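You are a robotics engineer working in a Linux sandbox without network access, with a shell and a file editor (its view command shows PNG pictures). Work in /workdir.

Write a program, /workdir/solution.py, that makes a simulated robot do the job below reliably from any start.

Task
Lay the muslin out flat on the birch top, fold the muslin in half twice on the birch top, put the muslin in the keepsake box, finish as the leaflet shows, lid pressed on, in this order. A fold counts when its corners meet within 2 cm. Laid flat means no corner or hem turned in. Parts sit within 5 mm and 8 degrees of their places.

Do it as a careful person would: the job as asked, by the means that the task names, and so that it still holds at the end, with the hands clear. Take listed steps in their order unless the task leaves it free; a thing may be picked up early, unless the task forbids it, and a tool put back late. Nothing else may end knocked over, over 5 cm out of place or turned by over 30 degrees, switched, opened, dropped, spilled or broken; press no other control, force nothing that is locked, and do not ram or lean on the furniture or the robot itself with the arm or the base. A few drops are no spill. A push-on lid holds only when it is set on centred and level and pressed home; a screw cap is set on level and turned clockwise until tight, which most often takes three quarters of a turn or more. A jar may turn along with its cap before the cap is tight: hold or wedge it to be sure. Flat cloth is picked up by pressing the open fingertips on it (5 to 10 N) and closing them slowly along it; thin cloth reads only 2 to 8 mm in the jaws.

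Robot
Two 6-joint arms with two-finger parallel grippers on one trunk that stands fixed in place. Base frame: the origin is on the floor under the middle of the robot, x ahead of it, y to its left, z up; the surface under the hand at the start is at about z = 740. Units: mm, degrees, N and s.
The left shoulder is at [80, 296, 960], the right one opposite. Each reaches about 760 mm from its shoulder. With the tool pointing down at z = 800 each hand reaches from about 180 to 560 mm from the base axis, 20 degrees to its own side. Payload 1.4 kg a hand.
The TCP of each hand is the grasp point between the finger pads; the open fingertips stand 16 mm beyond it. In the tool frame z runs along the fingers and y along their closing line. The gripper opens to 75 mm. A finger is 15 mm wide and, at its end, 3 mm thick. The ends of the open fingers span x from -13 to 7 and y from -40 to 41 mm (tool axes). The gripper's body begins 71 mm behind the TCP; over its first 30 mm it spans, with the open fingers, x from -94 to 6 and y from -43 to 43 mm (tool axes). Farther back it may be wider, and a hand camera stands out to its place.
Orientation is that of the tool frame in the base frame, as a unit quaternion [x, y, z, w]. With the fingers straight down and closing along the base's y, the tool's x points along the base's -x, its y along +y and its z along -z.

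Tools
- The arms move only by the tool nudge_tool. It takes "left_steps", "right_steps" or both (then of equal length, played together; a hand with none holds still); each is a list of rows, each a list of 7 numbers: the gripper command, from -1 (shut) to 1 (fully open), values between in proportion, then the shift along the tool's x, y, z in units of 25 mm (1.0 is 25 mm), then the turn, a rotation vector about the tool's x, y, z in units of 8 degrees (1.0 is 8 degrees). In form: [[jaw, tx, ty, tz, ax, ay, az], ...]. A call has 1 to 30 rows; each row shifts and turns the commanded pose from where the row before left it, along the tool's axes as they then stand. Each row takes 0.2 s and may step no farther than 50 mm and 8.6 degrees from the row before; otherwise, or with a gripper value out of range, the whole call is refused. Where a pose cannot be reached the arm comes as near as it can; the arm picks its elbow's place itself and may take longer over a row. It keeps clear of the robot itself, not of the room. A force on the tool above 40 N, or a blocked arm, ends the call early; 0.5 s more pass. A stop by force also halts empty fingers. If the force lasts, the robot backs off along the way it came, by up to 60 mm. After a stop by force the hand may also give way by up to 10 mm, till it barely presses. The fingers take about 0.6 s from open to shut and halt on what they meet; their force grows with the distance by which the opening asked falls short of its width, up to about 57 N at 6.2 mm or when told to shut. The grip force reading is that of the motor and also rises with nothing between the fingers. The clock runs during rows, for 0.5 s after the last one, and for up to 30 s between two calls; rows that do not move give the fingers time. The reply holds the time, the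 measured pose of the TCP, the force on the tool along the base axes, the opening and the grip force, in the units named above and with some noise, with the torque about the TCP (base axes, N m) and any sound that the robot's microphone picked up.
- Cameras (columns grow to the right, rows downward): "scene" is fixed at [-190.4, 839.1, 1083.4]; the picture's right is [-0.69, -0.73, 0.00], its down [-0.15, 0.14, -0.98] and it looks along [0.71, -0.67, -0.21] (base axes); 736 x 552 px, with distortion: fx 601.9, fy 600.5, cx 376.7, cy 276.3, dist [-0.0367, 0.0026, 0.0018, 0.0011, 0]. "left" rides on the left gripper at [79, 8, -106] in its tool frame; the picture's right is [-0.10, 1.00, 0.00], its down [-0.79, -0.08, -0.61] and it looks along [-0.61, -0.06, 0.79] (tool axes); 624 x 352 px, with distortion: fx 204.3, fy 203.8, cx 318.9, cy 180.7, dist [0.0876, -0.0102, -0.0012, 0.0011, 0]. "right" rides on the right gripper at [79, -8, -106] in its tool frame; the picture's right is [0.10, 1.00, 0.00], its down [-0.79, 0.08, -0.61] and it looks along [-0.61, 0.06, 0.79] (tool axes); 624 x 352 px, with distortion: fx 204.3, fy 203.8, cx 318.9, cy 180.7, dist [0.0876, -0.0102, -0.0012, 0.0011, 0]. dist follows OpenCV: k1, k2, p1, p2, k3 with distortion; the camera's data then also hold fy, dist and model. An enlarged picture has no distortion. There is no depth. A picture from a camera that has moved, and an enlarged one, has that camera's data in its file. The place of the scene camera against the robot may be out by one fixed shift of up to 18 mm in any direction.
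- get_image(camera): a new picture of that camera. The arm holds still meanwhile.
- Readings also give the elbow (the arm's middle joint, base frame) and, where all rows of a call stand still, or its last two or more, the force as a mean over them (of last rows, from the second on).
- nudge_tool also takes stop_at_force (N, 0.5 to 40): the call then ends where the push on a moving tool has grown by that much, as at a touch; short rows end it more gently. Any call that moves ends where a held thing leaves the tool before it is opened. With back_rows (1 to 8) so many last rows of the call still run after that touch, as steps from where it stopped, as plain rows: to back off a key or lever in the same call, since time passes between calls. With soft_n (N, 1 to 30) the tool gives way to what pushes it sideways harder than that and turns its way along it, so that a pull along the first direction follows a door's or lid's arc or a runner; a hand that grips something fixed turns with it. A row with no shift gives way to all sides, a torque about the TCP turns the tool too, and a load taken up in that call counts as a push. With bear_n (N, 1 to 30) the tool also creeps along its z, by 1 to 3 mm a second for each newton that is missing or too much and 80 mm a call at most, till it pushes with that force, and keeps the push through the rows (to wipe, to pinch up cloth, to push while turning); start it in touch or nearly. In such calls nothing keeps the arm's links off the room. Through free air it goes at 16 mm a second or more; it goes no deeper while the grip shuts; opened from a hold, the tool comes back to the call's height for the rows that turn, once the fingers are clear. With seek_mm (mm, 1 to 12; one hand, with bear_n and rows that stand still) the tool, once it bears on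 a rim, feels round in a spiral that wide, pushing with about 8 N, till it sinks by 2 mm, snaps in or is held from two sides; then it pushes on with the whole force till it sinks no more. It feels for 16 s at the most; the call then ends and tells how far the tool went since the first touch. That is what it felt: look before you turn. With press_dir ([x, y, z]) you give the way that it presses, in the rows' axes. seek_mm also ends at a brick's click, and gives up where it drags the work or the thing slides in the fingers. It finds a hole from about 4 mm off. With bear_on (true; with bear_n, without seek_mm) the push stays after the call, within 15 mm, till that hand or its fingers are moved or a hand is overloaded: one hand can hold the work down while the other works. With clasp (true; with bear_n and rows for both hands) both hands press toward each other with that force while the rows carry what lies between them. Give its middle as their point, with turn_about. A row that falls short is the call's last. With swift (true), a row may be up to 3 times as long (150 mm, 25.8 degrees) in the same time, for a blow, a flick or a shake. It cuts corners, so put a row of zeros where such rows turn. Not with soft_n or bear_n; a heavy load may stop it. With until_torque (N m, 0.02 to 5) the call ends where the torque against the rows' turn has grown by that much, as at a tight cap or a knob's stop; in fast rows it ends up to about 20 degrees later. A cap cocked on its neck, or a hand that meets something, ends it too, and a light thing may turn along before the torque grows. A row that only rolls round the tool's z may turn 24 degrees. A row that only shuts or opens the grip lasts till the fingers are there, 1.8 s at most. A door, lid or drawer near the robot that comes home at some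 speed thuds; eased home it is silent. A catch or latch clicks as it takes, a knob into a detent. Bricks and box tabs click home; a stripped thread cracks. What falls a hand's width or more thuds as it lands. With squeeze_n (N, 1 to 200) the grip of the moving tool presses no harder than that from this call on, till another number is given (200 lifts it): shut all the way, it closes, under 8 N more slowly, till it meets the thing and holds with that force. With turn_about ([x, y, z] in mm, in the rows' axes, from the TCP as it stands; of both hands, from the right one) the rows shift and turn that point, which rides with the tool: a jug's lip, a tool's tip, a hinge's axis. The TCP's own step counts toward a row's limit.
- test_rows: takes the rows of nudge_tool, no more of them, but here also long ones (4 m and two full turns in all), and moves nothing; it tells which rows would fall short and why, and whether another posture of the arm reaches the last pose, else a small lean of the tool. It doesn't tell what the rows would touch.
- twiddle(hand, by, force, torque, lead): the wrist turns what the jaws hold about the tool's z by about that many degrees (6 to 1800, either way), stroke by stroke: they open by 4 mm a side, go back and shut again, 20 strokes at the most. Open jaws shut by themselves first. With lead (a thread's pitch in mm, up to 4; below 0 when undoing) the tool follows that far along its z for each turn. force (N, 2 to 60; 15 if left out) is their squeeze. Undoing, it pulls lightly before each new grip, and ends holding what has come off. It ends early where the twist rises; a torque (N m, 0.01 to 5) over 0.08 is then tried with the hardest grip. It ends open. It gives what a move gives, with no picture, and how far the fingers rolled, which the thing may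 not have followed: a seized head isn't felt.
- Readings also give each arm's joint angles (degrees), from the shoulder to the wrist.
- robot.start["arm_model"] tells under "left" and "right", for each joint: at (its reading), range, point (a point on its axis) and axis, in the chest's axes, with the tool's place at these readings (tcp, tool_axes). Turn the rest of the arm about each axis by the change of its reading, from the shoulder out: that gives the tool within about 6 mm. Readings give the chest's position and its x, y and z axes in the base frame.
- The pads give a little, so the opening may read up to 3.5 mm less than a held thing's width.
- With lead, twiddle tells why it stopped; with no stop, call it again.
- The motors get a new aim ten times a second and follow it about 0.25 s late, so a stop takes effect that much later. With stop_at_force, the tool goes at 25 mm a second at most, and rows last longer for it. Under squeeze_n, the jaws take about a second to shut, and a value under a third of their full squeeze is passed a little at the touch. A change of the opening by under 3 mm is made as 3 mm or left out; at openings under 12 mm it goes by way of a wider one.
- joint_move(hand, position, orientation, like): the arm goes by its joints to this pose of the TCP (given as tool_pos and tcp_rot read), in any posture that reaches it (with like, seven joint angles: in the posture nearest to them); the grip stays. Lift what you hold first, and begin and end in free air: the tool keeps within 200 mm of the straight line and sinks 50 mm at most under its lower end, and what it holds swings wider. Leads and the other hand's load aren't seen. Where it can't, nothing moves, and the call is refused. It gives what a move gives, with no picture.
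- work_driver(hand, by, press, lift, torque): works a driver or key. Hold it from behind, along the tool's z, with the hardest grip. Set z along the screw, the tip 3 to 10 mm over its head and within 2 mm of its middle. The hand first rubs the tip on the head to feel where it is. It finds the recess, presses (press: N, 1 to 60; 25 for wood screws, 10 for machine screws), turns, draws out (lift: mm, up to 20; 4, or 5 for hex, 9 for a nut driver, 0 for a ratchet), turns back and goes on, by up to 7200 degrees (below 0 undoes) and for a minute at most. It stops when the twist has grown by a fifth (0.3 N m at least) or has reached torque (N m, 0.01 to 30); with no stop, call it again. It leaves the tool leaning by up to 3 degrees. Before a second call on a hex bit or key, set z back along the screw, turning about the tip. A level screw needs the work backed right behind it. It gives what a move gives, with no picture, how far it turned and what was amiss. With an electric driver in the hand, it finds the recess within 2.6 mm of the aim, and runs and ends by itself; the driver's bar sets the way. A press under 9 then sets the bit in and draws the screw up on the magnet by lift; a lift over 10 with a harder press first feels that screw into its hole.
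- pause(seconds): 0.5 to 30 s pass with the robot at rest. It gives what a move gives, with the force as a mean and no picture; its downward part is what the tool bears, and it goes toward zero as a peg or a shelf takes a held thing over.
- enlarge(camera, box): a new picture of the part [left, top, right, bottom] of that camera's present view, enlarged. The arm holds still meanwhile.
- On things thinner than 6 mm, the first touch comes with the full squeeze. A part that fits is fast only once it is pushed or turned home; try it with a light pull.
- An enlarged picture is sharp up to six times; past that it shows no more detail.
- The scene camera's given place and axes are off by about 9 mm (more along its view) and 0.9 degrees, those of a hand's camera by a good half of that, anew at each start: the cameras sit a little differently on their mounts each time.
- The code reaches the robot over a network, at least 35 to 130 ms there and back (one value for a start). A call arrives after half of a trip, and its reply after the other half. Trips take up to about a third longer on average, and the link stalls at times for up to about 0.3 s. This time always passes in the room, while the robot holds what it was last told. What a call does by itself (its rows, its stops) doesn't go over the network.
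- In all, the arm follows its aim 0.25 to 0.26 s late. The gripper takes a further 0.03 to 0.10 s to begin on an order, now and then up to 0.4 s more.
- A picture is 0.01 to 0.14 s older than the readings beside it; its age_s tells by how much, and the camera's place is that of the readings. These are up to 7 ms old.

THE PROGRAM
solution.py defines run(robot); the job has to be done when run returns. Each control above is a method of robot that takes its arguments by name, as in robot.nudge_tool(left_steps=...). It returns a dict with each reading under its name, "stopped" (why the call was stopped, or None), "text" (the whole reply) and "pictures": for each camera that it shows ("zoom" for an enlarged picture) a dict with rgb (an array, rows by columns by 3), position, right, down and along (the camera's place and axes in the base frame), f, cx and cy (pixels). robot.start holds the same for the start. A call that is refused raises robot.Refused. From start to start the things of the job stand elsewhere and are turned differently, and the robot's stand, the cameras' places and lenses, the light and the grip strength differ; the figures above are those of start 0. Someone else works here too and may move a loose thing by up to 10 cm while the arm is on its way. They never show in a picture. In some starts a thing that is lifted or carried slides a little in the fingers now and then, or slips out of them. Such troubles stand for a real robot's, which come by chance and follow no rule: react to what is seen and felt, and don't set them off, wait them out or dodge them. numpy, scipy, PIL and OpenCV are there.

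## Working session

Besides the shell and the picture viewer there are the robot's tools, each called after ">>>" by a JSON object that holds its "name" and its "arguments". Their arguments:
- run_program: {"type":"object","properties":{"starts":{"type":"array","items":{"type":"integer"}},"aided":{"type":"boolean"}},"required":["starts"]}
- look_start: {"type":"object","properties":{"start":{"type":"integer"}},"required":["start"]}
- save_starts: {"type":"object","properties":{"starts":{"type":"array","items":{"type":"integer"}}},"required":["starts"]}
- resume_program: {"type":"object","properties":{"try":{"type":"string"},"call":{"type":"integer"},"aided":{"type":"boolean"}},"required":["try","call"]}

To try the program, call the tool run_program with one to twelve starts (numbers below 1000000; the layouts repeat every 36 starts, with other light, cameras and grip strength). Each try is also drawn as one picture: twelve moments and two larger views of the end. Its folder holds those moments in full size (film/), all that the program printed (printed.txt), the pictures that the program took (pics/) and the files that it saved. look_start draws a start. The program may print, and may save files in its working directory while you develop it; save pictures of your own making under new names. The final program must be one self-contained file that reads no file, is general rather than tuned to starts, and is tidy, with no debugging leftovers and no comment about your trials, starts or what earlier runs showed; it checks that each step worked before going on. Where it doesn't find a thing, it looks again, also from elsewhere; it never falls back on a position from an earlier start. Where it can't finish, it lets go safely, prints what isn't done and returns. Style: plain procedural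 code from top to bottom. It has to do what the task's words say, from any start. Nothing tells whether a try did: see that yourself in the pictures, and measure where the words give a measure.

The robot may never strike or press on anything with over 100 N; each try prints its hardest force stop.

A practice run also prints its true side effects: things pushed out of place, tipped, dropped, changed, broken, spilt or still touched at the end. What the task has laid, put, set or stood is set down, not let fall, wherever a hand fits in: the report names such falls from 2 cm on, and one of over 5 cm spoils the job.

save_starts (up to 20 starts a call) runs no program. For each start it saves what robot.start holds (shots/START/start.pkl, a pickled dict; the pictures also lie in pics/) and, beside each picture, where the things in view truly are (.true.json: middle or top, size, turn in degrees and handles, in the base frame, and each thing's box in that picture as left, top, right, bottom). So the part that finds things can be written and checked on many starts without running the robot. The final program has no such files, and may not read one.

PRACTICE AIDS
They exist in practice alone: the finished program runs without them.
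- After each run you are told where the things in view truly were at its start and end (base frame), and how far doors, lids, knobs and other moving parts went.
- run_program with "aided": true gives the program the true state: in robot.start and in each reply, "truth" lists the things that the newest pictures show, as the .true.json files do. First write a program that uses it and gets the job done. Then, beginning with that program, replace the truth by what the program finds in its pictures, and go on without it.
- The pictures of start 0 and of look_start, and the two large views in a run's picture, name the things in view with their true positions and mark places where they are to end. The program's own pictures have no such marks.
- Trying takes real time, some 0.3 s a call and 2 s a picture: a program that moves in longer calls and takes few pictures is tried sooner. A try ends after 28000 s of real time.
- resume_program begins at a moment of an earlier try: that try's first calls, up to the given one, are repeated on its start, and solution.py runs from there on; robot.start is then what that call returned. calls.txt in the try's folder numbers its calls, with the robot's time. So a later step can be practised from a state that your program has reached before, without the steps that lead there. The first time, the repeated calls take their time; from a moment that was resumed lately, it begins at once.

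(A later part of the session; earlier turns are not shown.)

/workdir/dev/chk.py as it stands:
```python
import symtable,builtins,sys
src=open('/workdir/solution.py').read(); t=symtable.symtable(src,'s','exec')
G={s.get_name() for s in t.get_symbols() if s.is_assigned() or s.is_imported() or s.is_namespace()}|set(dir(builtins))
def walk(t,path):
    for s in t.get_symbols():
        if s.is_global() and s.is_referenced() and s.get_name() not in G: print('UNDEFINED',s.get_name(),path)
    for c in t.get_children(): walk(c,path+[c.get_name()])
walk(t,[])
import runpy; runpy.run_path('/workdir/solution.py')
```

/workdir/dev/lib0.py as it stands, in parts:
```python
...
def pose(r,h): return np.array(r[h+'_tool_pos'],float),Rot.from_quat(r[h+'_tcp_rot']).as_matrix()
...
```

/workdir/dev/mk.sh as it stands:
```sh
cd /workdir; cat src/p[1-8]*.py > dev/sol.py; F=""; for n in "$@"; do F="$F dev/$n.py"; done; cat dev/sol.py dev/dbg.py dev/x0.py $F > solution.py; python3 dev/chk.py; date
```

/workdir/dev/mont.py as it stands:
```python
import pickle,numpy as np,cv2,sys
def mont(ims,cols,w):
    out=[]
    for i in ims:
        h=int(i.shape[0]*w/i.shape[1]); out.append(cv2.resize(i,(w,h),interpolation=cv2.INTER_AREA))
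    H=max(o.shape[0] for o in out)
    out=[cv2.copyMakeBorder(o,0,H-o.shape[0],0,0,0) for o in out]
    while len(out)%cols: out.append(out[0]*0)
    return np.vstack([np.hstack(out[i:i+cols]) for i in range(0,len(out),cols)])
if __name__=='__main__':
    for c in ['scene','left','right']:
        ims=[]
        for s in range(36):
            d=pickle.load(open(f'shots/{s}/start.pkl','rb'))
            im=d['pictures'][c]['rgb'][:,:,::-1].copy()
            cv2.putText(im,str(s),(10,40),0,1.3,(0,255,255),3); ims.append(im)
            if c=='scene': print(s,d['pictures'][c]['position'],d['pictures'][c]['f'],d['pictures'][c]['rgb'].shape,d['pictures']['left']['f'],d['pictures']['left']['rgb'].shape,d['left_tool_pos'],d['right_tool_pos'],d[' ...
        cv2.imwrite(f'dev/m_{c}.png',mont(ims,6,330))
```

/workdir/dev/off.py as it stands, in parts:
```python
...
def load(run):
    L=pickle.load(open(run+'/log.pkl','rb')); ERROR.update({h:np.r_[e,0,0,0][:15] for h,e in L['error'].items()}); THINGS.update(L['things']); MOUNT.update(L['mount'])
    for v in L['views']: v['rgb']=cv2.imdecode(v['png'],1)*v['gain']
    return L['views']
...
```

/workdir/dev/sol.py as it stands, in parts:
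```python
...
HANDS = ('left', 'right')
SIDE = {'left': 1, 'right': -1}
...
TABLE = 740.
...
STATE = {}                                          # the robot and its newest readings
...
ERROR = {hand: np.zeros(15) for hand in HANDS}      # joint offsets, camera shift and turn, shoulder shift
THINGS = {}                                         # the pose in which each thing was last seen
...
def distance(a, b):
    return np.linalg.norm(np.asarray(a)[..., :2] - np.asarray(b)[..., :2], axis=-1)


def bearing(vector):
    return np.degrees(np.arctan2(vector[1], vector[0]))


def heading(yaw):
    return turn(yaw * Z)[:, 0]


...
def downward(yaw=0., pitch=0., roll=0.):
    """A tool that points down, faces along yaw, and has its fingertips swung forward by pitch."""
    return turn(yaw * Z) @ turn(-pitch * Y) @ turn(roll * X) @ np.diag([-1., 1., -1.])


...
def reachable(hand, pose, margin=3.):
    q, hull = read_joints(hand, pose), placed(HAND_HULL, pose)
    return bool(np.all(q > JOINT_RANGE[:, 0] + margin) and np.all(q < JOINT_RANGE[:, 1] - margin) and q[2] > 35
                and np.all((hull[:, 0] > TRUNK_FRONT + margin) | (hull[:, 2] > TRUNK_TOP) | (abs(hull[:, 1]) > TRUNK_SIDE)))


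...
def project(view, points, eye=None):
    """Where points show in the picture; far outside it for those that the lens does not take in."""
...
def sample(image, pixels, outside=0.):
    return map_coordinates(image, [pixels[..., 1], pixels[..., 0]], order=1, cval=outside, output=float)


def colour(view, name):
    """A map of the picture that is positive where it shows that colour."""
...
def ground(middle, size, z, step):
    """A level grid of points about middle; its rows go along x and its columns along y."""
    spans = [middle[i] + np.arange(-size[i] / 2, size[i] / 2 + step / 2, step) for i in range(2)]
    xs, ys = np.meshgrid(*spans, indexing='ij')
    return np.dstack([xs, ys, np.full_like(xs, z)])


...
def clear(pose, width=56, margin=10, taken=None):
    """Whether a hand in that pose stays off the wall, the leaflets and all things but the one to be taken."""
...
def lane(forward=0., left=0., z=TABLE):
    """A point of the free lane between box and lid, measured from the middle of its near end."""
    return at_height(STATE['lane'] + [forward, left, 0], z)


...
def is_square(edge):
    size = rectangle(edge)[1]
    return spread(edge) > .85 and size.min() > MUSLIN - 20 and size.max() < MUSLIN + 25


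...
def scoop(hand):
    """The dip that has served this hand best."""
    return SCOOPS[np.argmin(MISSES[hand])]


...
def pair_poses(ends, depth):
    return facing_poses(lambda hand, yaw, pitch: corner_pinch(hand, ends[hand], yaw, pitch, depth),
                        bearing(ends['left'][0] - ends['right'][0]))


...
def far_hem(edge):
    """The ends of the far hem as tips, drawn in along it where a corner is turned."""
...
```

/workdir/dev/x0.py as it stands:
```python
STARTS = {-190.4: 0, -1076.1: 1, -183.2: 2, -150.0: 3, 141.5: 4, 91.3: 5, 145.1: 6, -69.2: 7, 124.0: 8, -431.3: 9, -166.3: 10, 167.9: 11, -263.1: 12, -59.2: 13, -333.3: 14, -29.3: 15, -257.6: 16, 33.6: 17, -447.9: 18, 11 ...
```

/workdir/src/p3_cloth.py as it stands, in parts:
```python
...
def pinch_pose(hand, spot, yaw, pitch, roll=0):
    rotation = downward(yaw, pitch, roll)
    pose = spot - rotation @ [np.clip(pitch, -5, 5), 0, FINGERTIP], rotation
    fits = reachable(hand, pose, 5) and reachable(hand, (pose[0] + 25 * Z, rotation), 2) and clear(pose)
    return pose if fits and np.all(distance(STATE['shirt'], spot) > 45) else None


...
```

```bash
cd /workdir && cat src/p5_brink.py; cat dev/t92.py dev/off.py dev/e69.py
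```

```text
# ---------------------------------------------------------------- folding at the table's edge

SCOOP_UP = [(62, -8, 75), (52, -40, 75), (10, -40, 75), (9, -3, 75), (7, -1, 18)]
FOLD_UP = [(0, 16, 1), (.03, 31, 1), (.08, 47, .96), (.14, 61, .84), (.22, 74, .64), (.31, 84, .36), (.4, 91, .04), (.5, 94, -.3)]
COMB = [(10, -32, 75), (19, -17, 75), (20, 0, 75)]
HOLD = 80.                                          # how far from the first crease the strip's end is held
FOLD_OVER = [(.58, 90, 26), (.66, 84, 34), (.74, 76, 43), (.82, 66, 51), (.89, 55, 57), (.95, 42, 57), (1, 24, 57)]
STOW_UP = [(0, 20, 1), (15, 60, .9), (35, 110, .75), (50, 170, .6), (60, 235, .5)]
STOW_DOWN = [(-28, 235, -25), (-33, 200, -33), (-33, 175, -35), (-22, 145, -35), (-2, 120, -35), (18, 95, -35), (38, 70, -33),
             (54, 50, -30), (62, 34, -26)]


def brink(along, out=0.):
    """A point at the table's left edge, or that far beyond it."""
    return placed([along, out, 0], STATE['brink'])


def find_brink():
    """Finds the table's left edge, where the light top gives way to the darker floor."""
    STATE['brink'] = STATE['home'][0] + [-145, 165, 0], turn(30 * Z)
    view = look('left', brink(110, -40), 20, 200)
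    grid = ground((110, 0), (160, 120), 0, 1.)
    level = cv2.GaussianBlur(np.log(sample(view['rgb'][..., 1], project(view, placed(grid, STATE['brink']))) + .05), (0, 0), 1.5)
    points = grid[np.arange(len(grid)), np.argmin(np.gradient(level, axis=1), 1), :2]
    slope, offset = theilslopes(points[:, 1], points[:, 0], method='joint')[:2]
    say('   brink', slope, offset, np.median(abs(points @ [-slope, 1] - offset)))
    if np.median(abs(points @ [-slope, 1] - offset)) > 3:
        raise RuntimeError("the table's edge was not found")
    STATE['brink'] = brink(0, offset), turn((30 + bearing([1, slope])) * Z)


def watch_muslin(spot):
    """The left hand's views of the muslin from two sides of that spot, and its outline."""
    views = [look('left', np.maximum(spot, [TRUNK_FRONT + 130, 0, 0]), yaw, 190) for yaw in (-50, 30)]
    return views, muslin_outline(views, spot)


def folded(edge, folds, yaw, slack=22):
    """Whether the outline is that of the muslin folded in half so many times."""
    if edge is None:
        return False
    excess = rectangle(edge, yaw)[1] - [MUSLIN / 2, MUSLIN / folds]
    return np.all(abs(excess) < slack) and spread(edge) > .4 / folds


def creases(views, edge):
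    """The area of the lines that show well within the outline, where a layer ends short or is turned back."""
    grid = ground(edge.mean(0), (220, 220), TABLE + 5, 1.)
    inner = cv2.distanceTransform(filled(edge, grid), cv2.DIST_L2, 5) > 12
    levels = [np.log(sample(view['rgb'][..., 1], project(view, grid)) + .05) for view in views]
    slopes = [np.hypot(*np.gradient(cv2.GaussianBlur(level, (0, 0), 1.5))) for level in levels]
    return np.sum(inner & (np.max(slopes, 0) > .017))


def draw_muslin(edge, folds, yaw, goal, goal_yaw):
    """Drags the folded muslin, which faces about along yaw, till it faces along goal_yaw with its lead at the goal.

    The strip's lead is its left end, and the packet's is where the corners meet. It is reckoned from the opposite
    side, since what hangs over the table's edge looks shorter than it is.
    """
    lead = (0, 1) if folds == 1 else (1, -1)
    for attempt in range(8):
        if not folded(edge, folds, yaw, 35):
            break
        (middle, rotation), size = rectangle(edge, yaw)
        point = middle + rotation[:, :2] @ (([MUSLIN / 2 + 4, MUSLIN / folds + 8] - size / 2) * lead)
        yaw = bearing(rotation[:, 0])
        spin = wrap(goal_yaw - yaw)
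        off = np.r_[((point - goal) @ STATE['brink'][1])[:2], spin]
        say('   off', off, size)
        if np.all(abs(off) < np.multiply([12, 5, 7 * folds], 1 + attempt / 6)):
            return edge
        way = goal + turn(spin * Z) @ (middle - point) - middle
        if folds == 1:
            stops, spots = [(0 * X, 0), (way, spin)], np.outer([60, 30, 0], np.sign(way @ rotation[:, 1]) * rotation[:, 1])
        else:
            stops, spots = [(0 * X, 0), (min(way[0] + 20, 0) * X, 0), (way, spin)], np.outer([0, 20, 35], X)
        if not any(drag_muslin([(middle + run + turn(angle * Z) @ spot, angle) for run, angle in stops]) for spot in spots):
            break
        edge, yaw = watch_muslin(middle + way)[1], yaw + spin
    return None


def swing_packet(edge, yaw, goal_yaw):
    """Turns the packet by drawing it round in an arc, with the fingers pressing its corners together. Gives its outline."""
    middle, rotation = rectangle(edge, yaw)[0]
    yaw = bearing(rotation[:, 0])
    for aside in (60, 100):
        pivot = middle + 60 * heading(yaw - 45) - aside * Y
        arc = [(pivot + 98 * heading(yaw - 45 + angle), angle) for angle in np.linspace(0, goal_yaw - yaw, 10)]
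        if drag_muslin([(middle + 50 * heading(yaw - 45), 0)] + arc, 34):
            return watch_muslin(pivot + 48 * heading(goal_yaw - 45))[1]
    return None


def tipped(ends, lean, stance):
    """The left hand's pose with its fingers' ends there, leant to the right about the way that it faces."""
    yaw, pitch = stance[1:3]
    rotation = turn(lean * heading(yaw)) @ downward(yaw, pitch)
    return ends - rotation @ [0, 0, FINGERTIP], rotation


def scooping(spot, stance, out, z, width):
    """The leant pose, opened that wide, in which the lower finger's end is so far beyond and above that spot."""
    z = max(z, 16 + 75 * np.sin(np.radians(stance[3])))
    position, rotation = tipped(spot + out * heading(stance[1] + 90) + z * Z, stance[3], stance)
    return position + width / 2 * np.sign(rotation[2, 1]) * rotation[:, 1], rotation


def choose_stance(depth, way_on, wanted):
    """Where along the edge, and with what yaw, pitch and lean, the left hand can take an overhang and go on from it.

    The muslin's middle, which lies depth from the edge, must be clear of the trunk, and its side clear of the box.
    """
    options = [(along, yaw, pitch, lean) for along in range(55, 106, 10) for yaw in range(6, 31, 4)
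               for pitch in range(0, 26, 5) for lean in (-56, -50, -42, -34)]
    for stance in sorted(options, key=lambda stance: np.linalg.norm(np.subtract(stance, wanted) / [15, 6, 10, 6])):
        along, yaw = stance[:2]
        poses = [scooping(brink(along), stance, *step) for step in SCOOP_UP]
        poses += [tipped(brink(along) - back * heading(yaw + 90) + z * Z, lean, stance) for back, z, lean in way_on]
        room = along + 2.7 * (yaw - 30) < 82 and (brink(along) - depth * heading(yaw + 90))[0] > TRUNK_FRONT + 40
        if room and all(reachable('left', pose, 4) for pose in poses):
            return stance
    raise RuntimeError("the table's edge is out of reach")


def take_overhang(point, stance, comb=()):
    """Lifts the overhang on one finger, where the line through that point crosses the edge, and shuts the other on it.

    On its way up the finger may comb outward, which straightens a corner that droops.
    """
    out, beyond = heading(stance[1] + 90), STATE['brink'][1][:, 1]
    spot = point + (brink(0) - point) @ beyond / (out @ beyond) * out
    aside, below, under, level, shut = (scooping(spot, stance, *step) for step in SCOOP_UP)
    move('left', leaning('left', *tipped(spot + 45 * out + 50 * Z, .6 * stance[3], stance)), aside, below, jaw=75, step=20)
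    home_in({'left': below}, 2); closeup('left', 130)
    for pose in [under] + [scooping(spot, stance, *step) for step in comb] + [level]:
        move('left', corrected('left', pose, 1), step=8)
    closeup('left', 130)
    for part in np.linspace(0, 1, 4)[1:]:
        move('left', corrected('left', between(level, shut, part), 1), jaw=75 + part * (SCOOP_UP[-1][2] - 75), step=6)
    closeup('left', 130)
    grip(['left'], 0); closeup('left', 130); say('   took', opening('left'), (ends_at('left') - spot) @ turn(stance[1] * Z), stance); muslin('took')
    if holding('left') and opening('left') < 8:
        return True
    grip(['left'], 30)
    shift('left', 50 * out + 30 * Z, step=15)
    lift(['left'], 70)
    return False


def strip_end(guess, axes, side):
    """Looks down on the strip's left (1) or right (-1) end. Gives the point that is to be held there, or to lie there."""
    edge = muslin_outline([picture('left')], guess)
    if edge is None:
        return guess
    local = (edge - guess) @ axes
    beside = local[(abs(side * local[:, 1] + 25) < 15) & (abs(local[:, 0] + HOLD) < 25), 0]
    end = local[(abs(local[:, 0] + HOLD - 100) < 20) & (abs(local[:, 1]) < 25), 1]
    say('   end', side, len(beside), len(end), [np.median(beside) + HOLD, np.median(end)], 'at', guess)
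    return guess + axes @ [np.median(beside) + HOLD, np.median(end), 0] if min(len(beside), len(end)) > 8 else guess


def strip_ends(edge, yaw):
    """The points of the strip's left and right end that lie on the line along which it is held."""
    found = corners(edge, yaw)
    return [found[-1, hand][0] + HOLD * unit(found[1, hand][0] - found[-1, hand][0]) for hand in HANDS]


def fold_again(edge):
    """Draws the strip's left end over the table's edge, takes it there, and turns it over onto the right end.

    Gives views of the muslin then, its outline, and the way that it faces.
    """
    stance = choose_stance(110, [(222 * part, z, lean) for part, z, lean in FOLD_OVER], (70, 26, 12, -52))
    along, yaw, pitch, lean = stance
    length = distance(*strip_ends(edge, 0))
    for _ in range(3):
        edge = draw_muslin(edge, 1, yaw / 2, brink(along, 31), yaw)
        if edge is None:
            break
        left, right = strip_ends(edge, yaw)
        axes = turn((bearing(left - right) - 90) * Z)
        stance = along, bearing(axes[:, 0]), pitch, lean
        if take_overhang(left, stance):
            start = at_height(placed(FINGERTIP * Z, where('left')), TABLE)
            lap = np.array([(start - left) @ axes[:, 0], length - (start - right) @ axes[:, 1] - 6, 0])

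            def arc(end, way):
                return [leaning('left', *tipped(start + part * (end + axes @ lap - start) + z * Z, angle, stance))
                        for part, z, angle in way]

            play({'left': arc(right, [(part, z, share * lean) for part, z, share in FOLD_UP] + FOLD_OVER[:3])}, rest=2); muslin('mid')
            right = strip_end(right, axes, -1); closeup('left', 300)
            poses = arc(right, FOLD_OVER[3:])
            play({'left': poses})
            home_in({'left': poses[-1]}, 1.5); muslin('down'); closeup('left', 200); picture('left'); DBG['axes'] = axes; say('   ends', left, right, 'length', length, 'seen lap', (left - start) @ axes[:, 1], 'lap', lap, 'start', start, 'final', ends_at('left'), 'yaw', stance[1])
            let_go(['left'], -axes[:, 1])
            return *watch_muslin(right + 68 * axes[:, 1]), stance[1]
        edge = watch_muslin((left + right) / 2)[1]
    return [], None, yaw


def stow_muslin(edge, yaw):
    """Draws the packet's four corners over the table's edge, takes them together, and lays the packet in the box."""
    stance = choose_stance(56, [(back, z, -45 * share) for back, z, share in STOW_UP], (55, 26, 12, -52))
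    facing = stance[1] + 135
    edge = swing_packet(edge, yaw, facing)
    for _ in range(3):
        edge = draw_muslin(edge, 2, facing, brink(stance[0], 44), facing)
        if edge is None:
            break
        corner, inward, _ = corners(edge, facing)[1, 'right']
        stance = stance[0], bearing(inward) + 90, *stance[2:]
        if take_overhang(corner, stance, COMB):
            start = placed(FINGERTIP * Z, where('left')); meet('took')
            play({'left': [leaning('left', *tipped(start + back * inward + z * Z, share * stance[3], stance))
                           for back, z, share in STOW_UP]}, rest=2); muslin('hung'); meet('hung'); closeup('left', 300)
            way = 0, bearing(THINGS['box'][1][:, 0]) + 45, 20
            move('left', *(leaning('left', *tipped(THINGS['box'][0] - 6 * heading(way[1]) + run * heading(way[1] + 90) + z * Z, lean, way))
                           for run, z, lean in STOW_DOWN), step=22); muslin('laid'); meet('laid'); closeup('left', 300); say('   laid at', ends_at('left') - THINGS['box'][0])
            held = holding('left')
            grip(['left'], 24)
            shift('left', 12 * heading(way[1] + 90) + 26 * Z, step=10)
            lift(['left'], 90, step=30)
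            return held
        edge = watch_muslin(corner + 96 * inward)[1]
    return False
from off import *
import sol
rows=pickle.load(open('t86.pkl','rb')); n=0
for r in rows:
    e=r['e']
    if not r['tag'].startswith('126') or not is_square(e): continue
    ERROR.update(r['error']); STATE['lane']=r['lane']
    s=r['tag'].split('.')[1]; L=pickle.load(open(f'../runs/126_start{s}/log.pkl','rb')) if n==0 or s!=last else L; last=s; n+=1
    STATE.update(L['state']); THINGS.clear(); THINGS.update(pickle.loads(L['marks']['look1'])['THINGS'])
    for v in r['views']: v['rgb']=cv2.imdecode(v['png'],1)*v['gain']
    U=[]; sol.uncurl=lambda *a:U.append((a[0][0],a[1]))
    uncurl_corners(r['views'],e); H=far_hem(e); F=corners(e)
    if s in ('3','33','15'): print(r['tag'],U,bool(lies_flat(r['views'],e,0)),[(H[h][0]-F[1,h][0])[:2].round() for h in HANDS],pair_poses(H,8) is not None)
import sys,pickle,json,glob; sys.path.insert(0,'/workdir/dev')
import sol
from sol import *
from mont import mont
np.set_printoptions(precision=1,suppress=True,linewidth=220)
def truth(s):
    T={}
    for c in ['scene','left','right']:
        for t in json.load(open(f'/workdir/shots/{s%36}/pics/000_{c}.true.json'))['things']: T.setdefault(t['name'],t)
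    return T
def load(run):
    L=pickle.load(open(run+'/log.pkl','rb')); ERROR.update({h:np.r_[e,0,0,0][:15] for h,e in L['error'].items()}); THINGS.update(L['things']); MOUNT.update(L['mount'])
    for v in L['views']: v['rgb']=cv2.imdecode(v['png'],1)*v['gain']
    return L['views']
def bgr(v): return np.clip(v['rgb'][:,:,::-1]*135,0,255).astype(np.uint8).copy()
def top(v,mid=(440,50),size=(400,400),z=743,step=1):
    u=project(v,ground(mid,size,z,step)).astype(np.float32); return cv2.remap(bgr(v),u[...,0],u[...,1],cv2.INTER_LINEAR)[::-1,::-1].copy()
def label(im,t): cv2.putText(im,str(t),(4,16),0,.55,(0,255,255),2); return im
def runs(n): return sorted(glob.glob(f'/workdir/runs/{int(n):03d}_start*'),key=lambda r:int(r.split('start')[-1]))
def sno(r): return int(r.split('start')[-1])
def load10(r):
    V=load(r); e,t=pickle.load(open(r+'/cal.pkl','rb')); ERROR.update(e); THINGS.update(t); return V
DBG['extra'] = []
def true_corners(): return np.array(DBG['truth']['muslin']['own_corners'], float)
def note_uncurl(hand, spot, inward):
    C = true_corners(); i = np.argmin(distance(C, spot)); d = C[i] - ends_at(hand)
    say('   UNCURL', hand, i, 'open', opening(hand), 'ends z %.1f' % (ends_at(hand)[2] - 740), 'corner in %.0f up %.0f' % (d @ inward, d[2]))
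def table_of(r):
    views, edge = r
    if is_square(edge):
        C = true_corners(); pose, size = rectangle(edge); out = []
        for (end, h), (p, _, gap) in corners(edge).items():
            i = np.argmin(distance(C, p)); out.append('%d:%d,%d,%d(%.0f)' % (i, *np.round((C[i] - p) @ pose[1] * [-end, -SIDE[h], 1]), gap))
        say('   STATE', *out)
logged('see_muslin', table_of)
for n in ('retrieve_muslin', 'drag_muslin'): logged(n)
logged('swing_packet', lambda r, *a: meet('swung'))
logged('hem_curls', lambda r, *a: say('   curls', bool(r)))
logged('stowed', lambda r: fold_error('stowed', THINGS['box'][1]))
class Late(Exception): pass
_send = send
def send(rows, **o):
    if STATE['reply']['time_s'] > LIMIT: raise Late()
    return _send(rows, **o)
LIMIT = 900
_slide = slide_box
def slide_box(spot):
    if 'stowed' in DBG['marks']: raise Late()
    return _slide(spot)
def main(robot):

    STATE['reply'] = robot.start
    try: _run(robot)
    except Late: say('LATE')
```

```bash
cd /workdir/dev && cat > t93.py <<'E'
from off import *
import sol
rows=pickle.load(open('t86.pkl','rb')); n=0
for r in rows:
    e=r['e']
    if not r['tag'].startswith('126') or not is_square(e): continue
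    s=r['tag'].split('.')[1]
    if s!='33': continue
    ERROR.update(r['error']); STATE['lane']=r['lane']
    L=pickle.load(open(f'../runs/126_start{s}/log.pkl','rb')) if n==0 or s!=last else L; last=s; n+=1
    STATE.update(L['state']); THINGS.clear(); THINGS.update(pickle.loads(L['marks']['look1'])['THINGS'])
    for v in r['views']: v['rgb']=cv2.imdecode(v['png'],1)*v['gain']
    grid = ground(lane(300), (200, 500), TABLE + 5, 5.)
    pink = np.any([sample(colour(view, 'pink'), project(view, grid)) > 0 for view in r['views']], 0)
    STATE['shirt'] = grid[cv2.erode(np.uint8(pink), np.ones((2, 2), np.uint8)) > 0]
    H=far_hem(e)
    out=[]
    for h in HANDS:
        cnt=np.zeros(4,int)
        for splay in (-45,-30,-15,0,15,30,45):
            for pitch in range(8,45,6):
                yaw=bearing(H['left'][0]-H['right'][0])-90-88*SIDE[h]+splay
                point,inward=H[h]; side=np.sign(heading(yaw+90)@inward)
                spot=point+20*inward+(8-14)*side*heading(yaw+90)
                R=downward(yaw,pitch,scoop(h)*side); pose=spot-R@[np.clip(pitch,-5,5),0,16],R
                a=reachable(h,pose,5) and reachable(h,(pose[0]+25*Z,R),2); b=clear(pose); c=np.all(distance(STATE['shirt'],spot)>45)
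                cnt+=[a,b,c,a and b and c]
        out.append((H[h][0][:2].round(),cnt, round(distance(STATE['shirt'],spot).min())))
    print(r['tag'],out,pair_poses(H,8) is not None, STATE['home'][0], STATE['lane'], STATE['shirt'].min(0),STATE['shirt'].max(0))
E
python3 t93.py
```

```text
126.33.3 [(array([553., 188.]), array([34, 32,  0,  0]), 29), (array([523., -40.]), array([28, 29, 49, 20]), 66)] False [275.  316.8 739.9] [255.  111.3 740. ] [550.  -18.7 745. ] [655.  361.3 745. ]
126.33.4 [(array([542., 223.]), array([38, 28, 49, 27]), 60), (array([541., -12.]), array([17, 24,  0,  0]), 34)] False [275.  316.8 739.9] [255.  111.3 740. ] [555.  -18.7 745. ] [655.  361.3 745. ]
126.33.5 [(array([529., 230.]), array([38, 32, 49, 30]), 75), (array([533., -15.]), array([20, 24, 21,  9]), 42)] True [275.  316.8 739.9] [255.  111.3 740. ] [550.  -18.7 745. ] [655.  361.3 745. ]
126.33.6 [(array([538., 251.]), array([36, 27, 49, 27]), 79), (array([531., -18.]), array([22, 25, 49, 11]), 45)] True [275.  316.8 739.9] [255.  111.3 740. ] [550.  -18.7 745. ] [655.  361.3 745. ]
126.33.7 [(array([529., 269.]), array([36, 30, 49, 30]), 73), (array([530.,  -5.]), array([19, 27,  0,  0]), 38)] False [275.  316.8 739.9] [255.  111.3 740. ] [550.  -18.7 745. ] [655.  361.3 745. ]
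126.33.8 [(array([529., 269.]), array([36, 30, 49, 30]), 73), (array([530.,  -6.]), array([20, 27,  0,  0]), 38)] False [275.  316.8 739.9] [255.  111.3 740. ] [550.  -18.7 745. ] [655.  361.3 745. ]
126.33.9 [(array([541., 265.]), array([36, 27, 49, 27]), 67), (array([540.,  -9.]), array([17, 24,  0,  0]), 33)] False [275.  316.8 739.9] [255.  111.3 740. ] [555.  -18.7 745. ] [655.  361.3 745. ]
126.33.10 [(array([541., 265.]), array([36, 27, 49, 27]), 67), (array([540., -11.]), array([17, 24,  0,  0]), 35)] False [275.  316.8 739.9] [255.  111.3 740. ] [550.  -18.7 745. ] [655.  361.3 745. ]
126.33.12 [(array([503., 227.]), array([45, 40, 49, 40]), 93), (array([553.,   7.]), array([ 9, 26,  0,  0]), 28)] False [275.  316.8 739.9] [255.  111.3 740. ] [555.  -18.7 745. ] [655.  361.3 745. ]
126.33.13 [(array([509., 233.]), array([43, 39, 49, 39]), 91), (array([557.,  12.]), array([ 9, 26,  0,  0]), 25)] False [275.  316.8 739.9] [255.  111.3 740. ] [560.  -23.7 745. ] [655.  361.3 745. ]
126.33.14 [(array([550., 220.]), array([39, 26, 49, 26]), 51), (array([556., -23.]), array([15, 18,  0,  0]), 35)] False [275.  316.8 739.9] [255.  111.3 740. ] [565.  -18.7 745. ] [655.  361.3 745. ]
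126.33.15 [(array([550., 218.]), array([39, 26, 42, 26]), 50), (array([556., -24.]), array([16, 18,  7,  0]), 48)] False [275.  316.8 739.9] [255.  111.3 740. ] [565.  -18.7 745. ] [655.  361.3 745. ]
126.33.16 [(array([541., 221.]), array([38, 29, 49, 28]), 60), (array([539., -31.]), array([21, 22, 49, 11]), 49)] True [275.  316.8 739.9] [255.  111.3 740. ] [550.  -18.7 745. ] [655.  361.3 745. ]
126.33.17 [(array([535., 220.]), array([38, 29, 49, 28]), 64), (array([532., -36.]), array([24, 23, 49, 13]), 54)] True [275.  316.8 739.9] [255.  111.3 740. ] [550.  -18.7 745. ] [655.  361.3 745. ]
126.33.18 [(array([540., 223.]), array([39, 29, 49, 28]), 62), (array([548., -23.]), array([17, 20,  7,  0]), 49)] False [275.  316.8 739.9] [255.  111.3 740. ] [560.  -18.7 745. ] [655.  361.3 745. ]
126.33.19 [(array([535., 220.]), array([39, 30, 49, 29]), 63), (array([536., -32.]), array([21, 22, 49, 11]), 49)] True [275.  316.8 739.9] [255.  111.3 740. ] [550.  -18.7 745. ] [655.  361.3 745. ]
126.33.22 [(array([545., 231.]), array([38, 25, 49, 25]), 61), (array([541., -38.]), array([21, 22, 49, 11]), 54)] True [275.  316.8 739.9] [255.  111.3 740. ] [555.  -18.7 745. ] [655.  361.3 745. ]
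126.33.23 [(array([545., 229.]), array([37, 25, 49, 25]), 61), (array([536., -39.]), array([23, 23, 49, 12]), 57)] True [275.  316.8 739.9] [255.  111.3 740. ] [550.  -18.7 745. ] [655.  361.3 745. ]
126.33.24 [(array([543., 240.]), array([37, 25, 49, 25]), 72), (array([536., -28.]), array([21, 23, 49, 11]), 49)] True [275.  316.8 739.9] [255.  111.3 740. ] [550.  -18.7 745. ] [655.  361.3 745. ]
126.33.25 [(array([538., 236.]), array([37, 28, 49, 27]), 70), (array([530., -30.]), array([24, 25, 49, 13]), 55)] True [275.  316.8 739.9] [255.  111.3 740. ] [550.  -18.7 745. ] [655.  361.3 745. ]
126.33.27 [(array([517., 250.]), array([39, 34, 49, 34]), 94), (array([540.,  -0.]), array([15, 25,  0,  0]), 28)] False [275.  316.8 739.9] [255.  111.3 740. ] [550.  -18.7 745. ] [655.  361.3 745. ]
126.33.28 [(array([517., 251.]), array([39, 34, 49, 34]), 95), (array([540.,  -1.]), array([16, 25,  0,  0]), 28)] False [275.  316.8 739.9] [255.  111.3 740. ] [550.  -18.7 745. ] [655.  361.3 745. ]
126.33.29 [(array([522., 247.]), array([39, 33, 49, 33]), 88), (array([537.,  -0.]), array([16, 27,  0,  0]), 30)] False [275.  316.8 739.9] [255.  111.3 740. ] [550.  -13.7 745. ] [655.  361.3 745. ]
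126.33.30 [(array([522., 244.]), array([39, 33, 49, 33]), 87), (array([537.,  -0.]), array([16, 27,  0,  0]), 30)] False [275.  316.8 739.9] [255.  111.3 740. ] [550.  -18.7 745. ] [655.  361.3 745. ]
126.33.31 [(array([505., 262.]), array([40, 39, 49, 38]), 108), (array([544.,  17.]), array([12, 32,  0,  0]), 19)] False [275.  316.8 739.9] [255.  111.3 740. ] [550.  -18.7 745. ] [655.  361.3 745. ]
126.33.32 [(array([505., 262.]), array([40, 39, 49, 38]), 110), (array([544.,  17.]), array([12, 32,  0,  0]), 19)] False [275.  316.8 739.9] [255.  111.3 740. ] [550.  -18.7 745. ] [655.  361.3 745. ]
```

```bash
cd /workdir/dev && cat vl3.py | head -40; python3 vl3.py 126 33:4:16 4
```

```text
from off import *
# vl3.py RUN s:a:b,s:a:b N   sequence of looks, with the pinch places
import re
ims=[]; N=int(sys.argv[3])
for sk in sys.argv[2].split(','):
    s,A,B=map(int,sk.split(':')); r=f'../runs/{int(sys.argv[1]):03d}_start{s}'; V=load(r); O=[v for v in V if 'see_muslin' in v['tag']]
    STATE.update(pickle.load(open(r+'/log.pkl','rb'))['state']); mid=lane(170); P={}; n=-1
    for l in open(r+'/out.txt'):
        if ' look ' in l and 'muslin' in l: n=int(l.split('look ')[1].split()[0])
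        if '  pinch ' in l: P[n]=('True' in l,[[float(x) for x in m] for m in re.findall(r'array\(\[ *(-?[\d.]+), *(-?[\d.]+), *[\d.]+\]\), (-?\d+)',l)])
    for k in range(A,min(B,len(O)//2)):
        m=O[2*k+1]['truth']['muslin']; a,b=(top(v,mid,(480,480),743) for v in O[2*k:2*k+2])
        im=np.where(((a.max(2)>70)&((np.arange(481)[None]<240)|(b.max(2)<70)))[...,None],a,b).copy(); im=np.clip((im.astype(float)-40)*1.3,0,255).astype(np.uint8)
        px=lambda p:(int(240-(p[1]-mid[1])),int(240-(p[0]-mid[0])))
        for j,c in enumerate(m['own_corners']): cv2.circle(im,px(c),4,(0,0,255),-1); cv2.putText(im,f'{j}',px(c),0,1,(0,0,255),2)
        ok,ps=P.get(k,(0,[]))
        for x,y,w in ps: cv2.line(im,px(np.array([x,y,0])+19*heading(w+90)),px(np.array([x,y,0])-19*heading(w+90)),(255,0,0) if ok else (255,0,255),4)
        cv2.putText(im,f"{s}.{k} {m.get('lies_open')}",(4,470),0,1.2,(0,255,255),3); ims.append(im)
cv2.imwrite("a.png",mont(ims,N,1380//N))
```

View /workdir/dev/a.png

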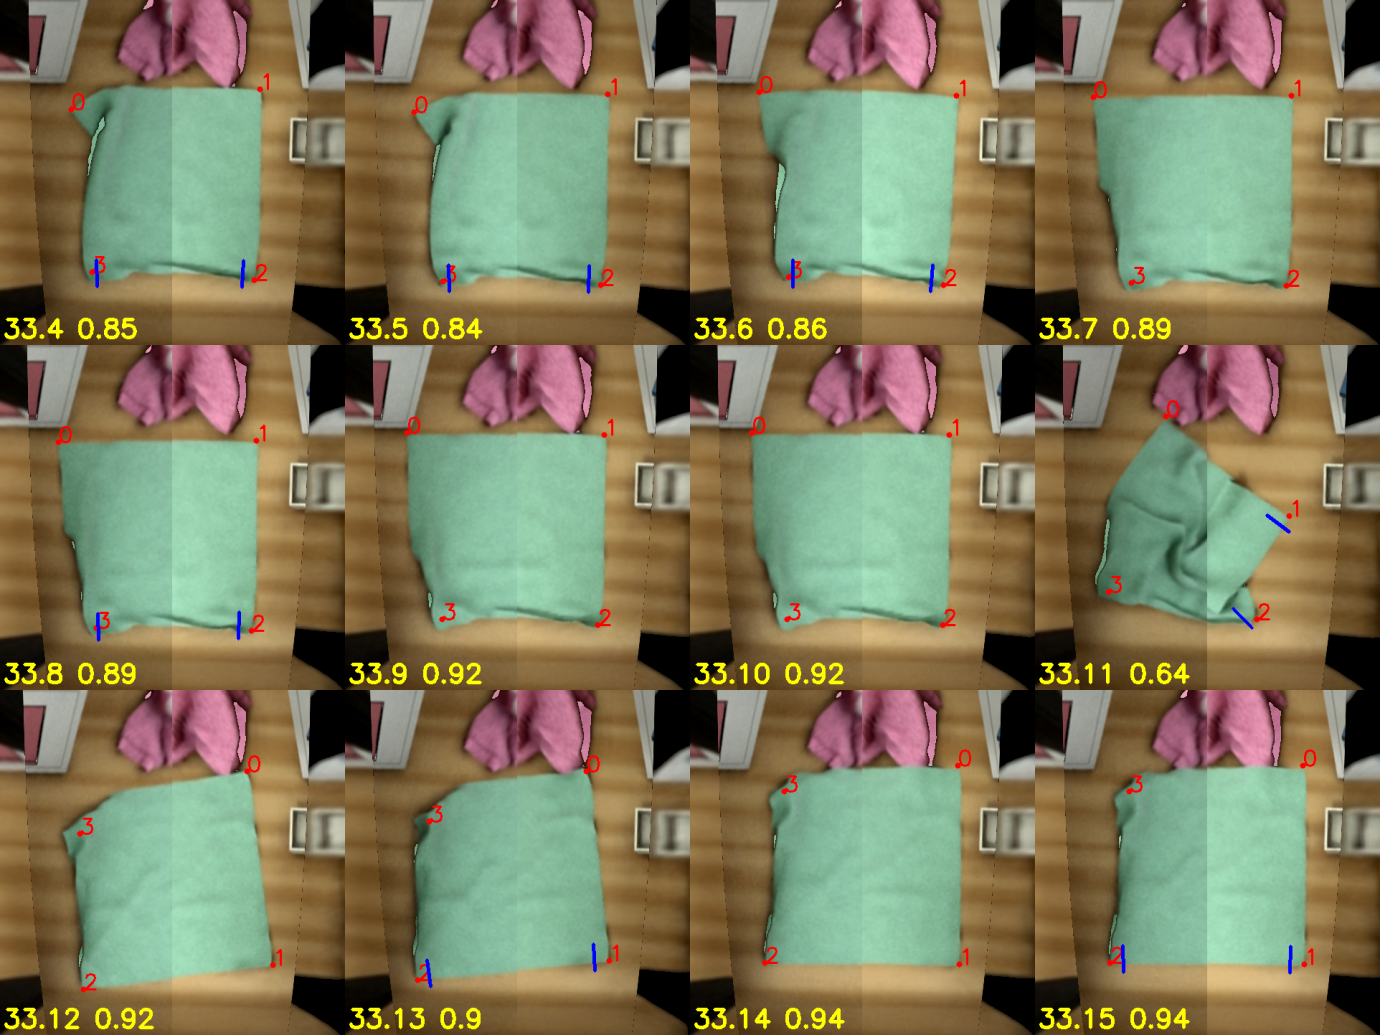

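```bash
cd /workdir && python3 - <<'E'
p='src/p3_cloth.py'; s=open(p).read()
s=s.replace("""    return pose if fits and np.all(distance(STATE['shirt'], spot) > 45) else None""",
"""    off_shirt = all(np.all(distance(STATE['shirt'], spot + run * rotation[:, 1]) > 22) for run in (-20, 0, 20))
    return pose if fits and off_shirt else None""")
open(p,'w').write(s)
E
bash dev/mk.sh x1 x3 c5 c6 c7 e69; cd dev; python3 t93.py | awk '{print $1, $(NF-13), $(NF-14), $(NF-15)}' | head -0; python3 t93.py | grep -c True;  python3 t93.py | grep False | cut -c1-130
```

```text
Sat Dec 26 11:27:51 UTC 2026
22
126.33.12 [(array([503., 227.]), array([45, 40, 49, 40]), 93), (array([553.,   7.]), array([ 9, 26,  0,  0]), 28)] False [275.  31
126.33.13 [(array([509., 233.]), array([43, 39, 49, 39]), 91), (array([557.,  12.]), array([ 9, 26,  0,  0]), 25)] False [275.  31
126.33.31 [(array([505., 262.]), array([40, 39, 49, 38]), 108), (array([544.,  17.]), array([12, 32,  0,  0]), 19)] False [275.  3
126.33.32 [(array([505., 262.]), array([40, 39, 49, 38]), 110), (array([544.,  17.]), array([12, 32,  0,  0]), 19)] False [275.  3
```

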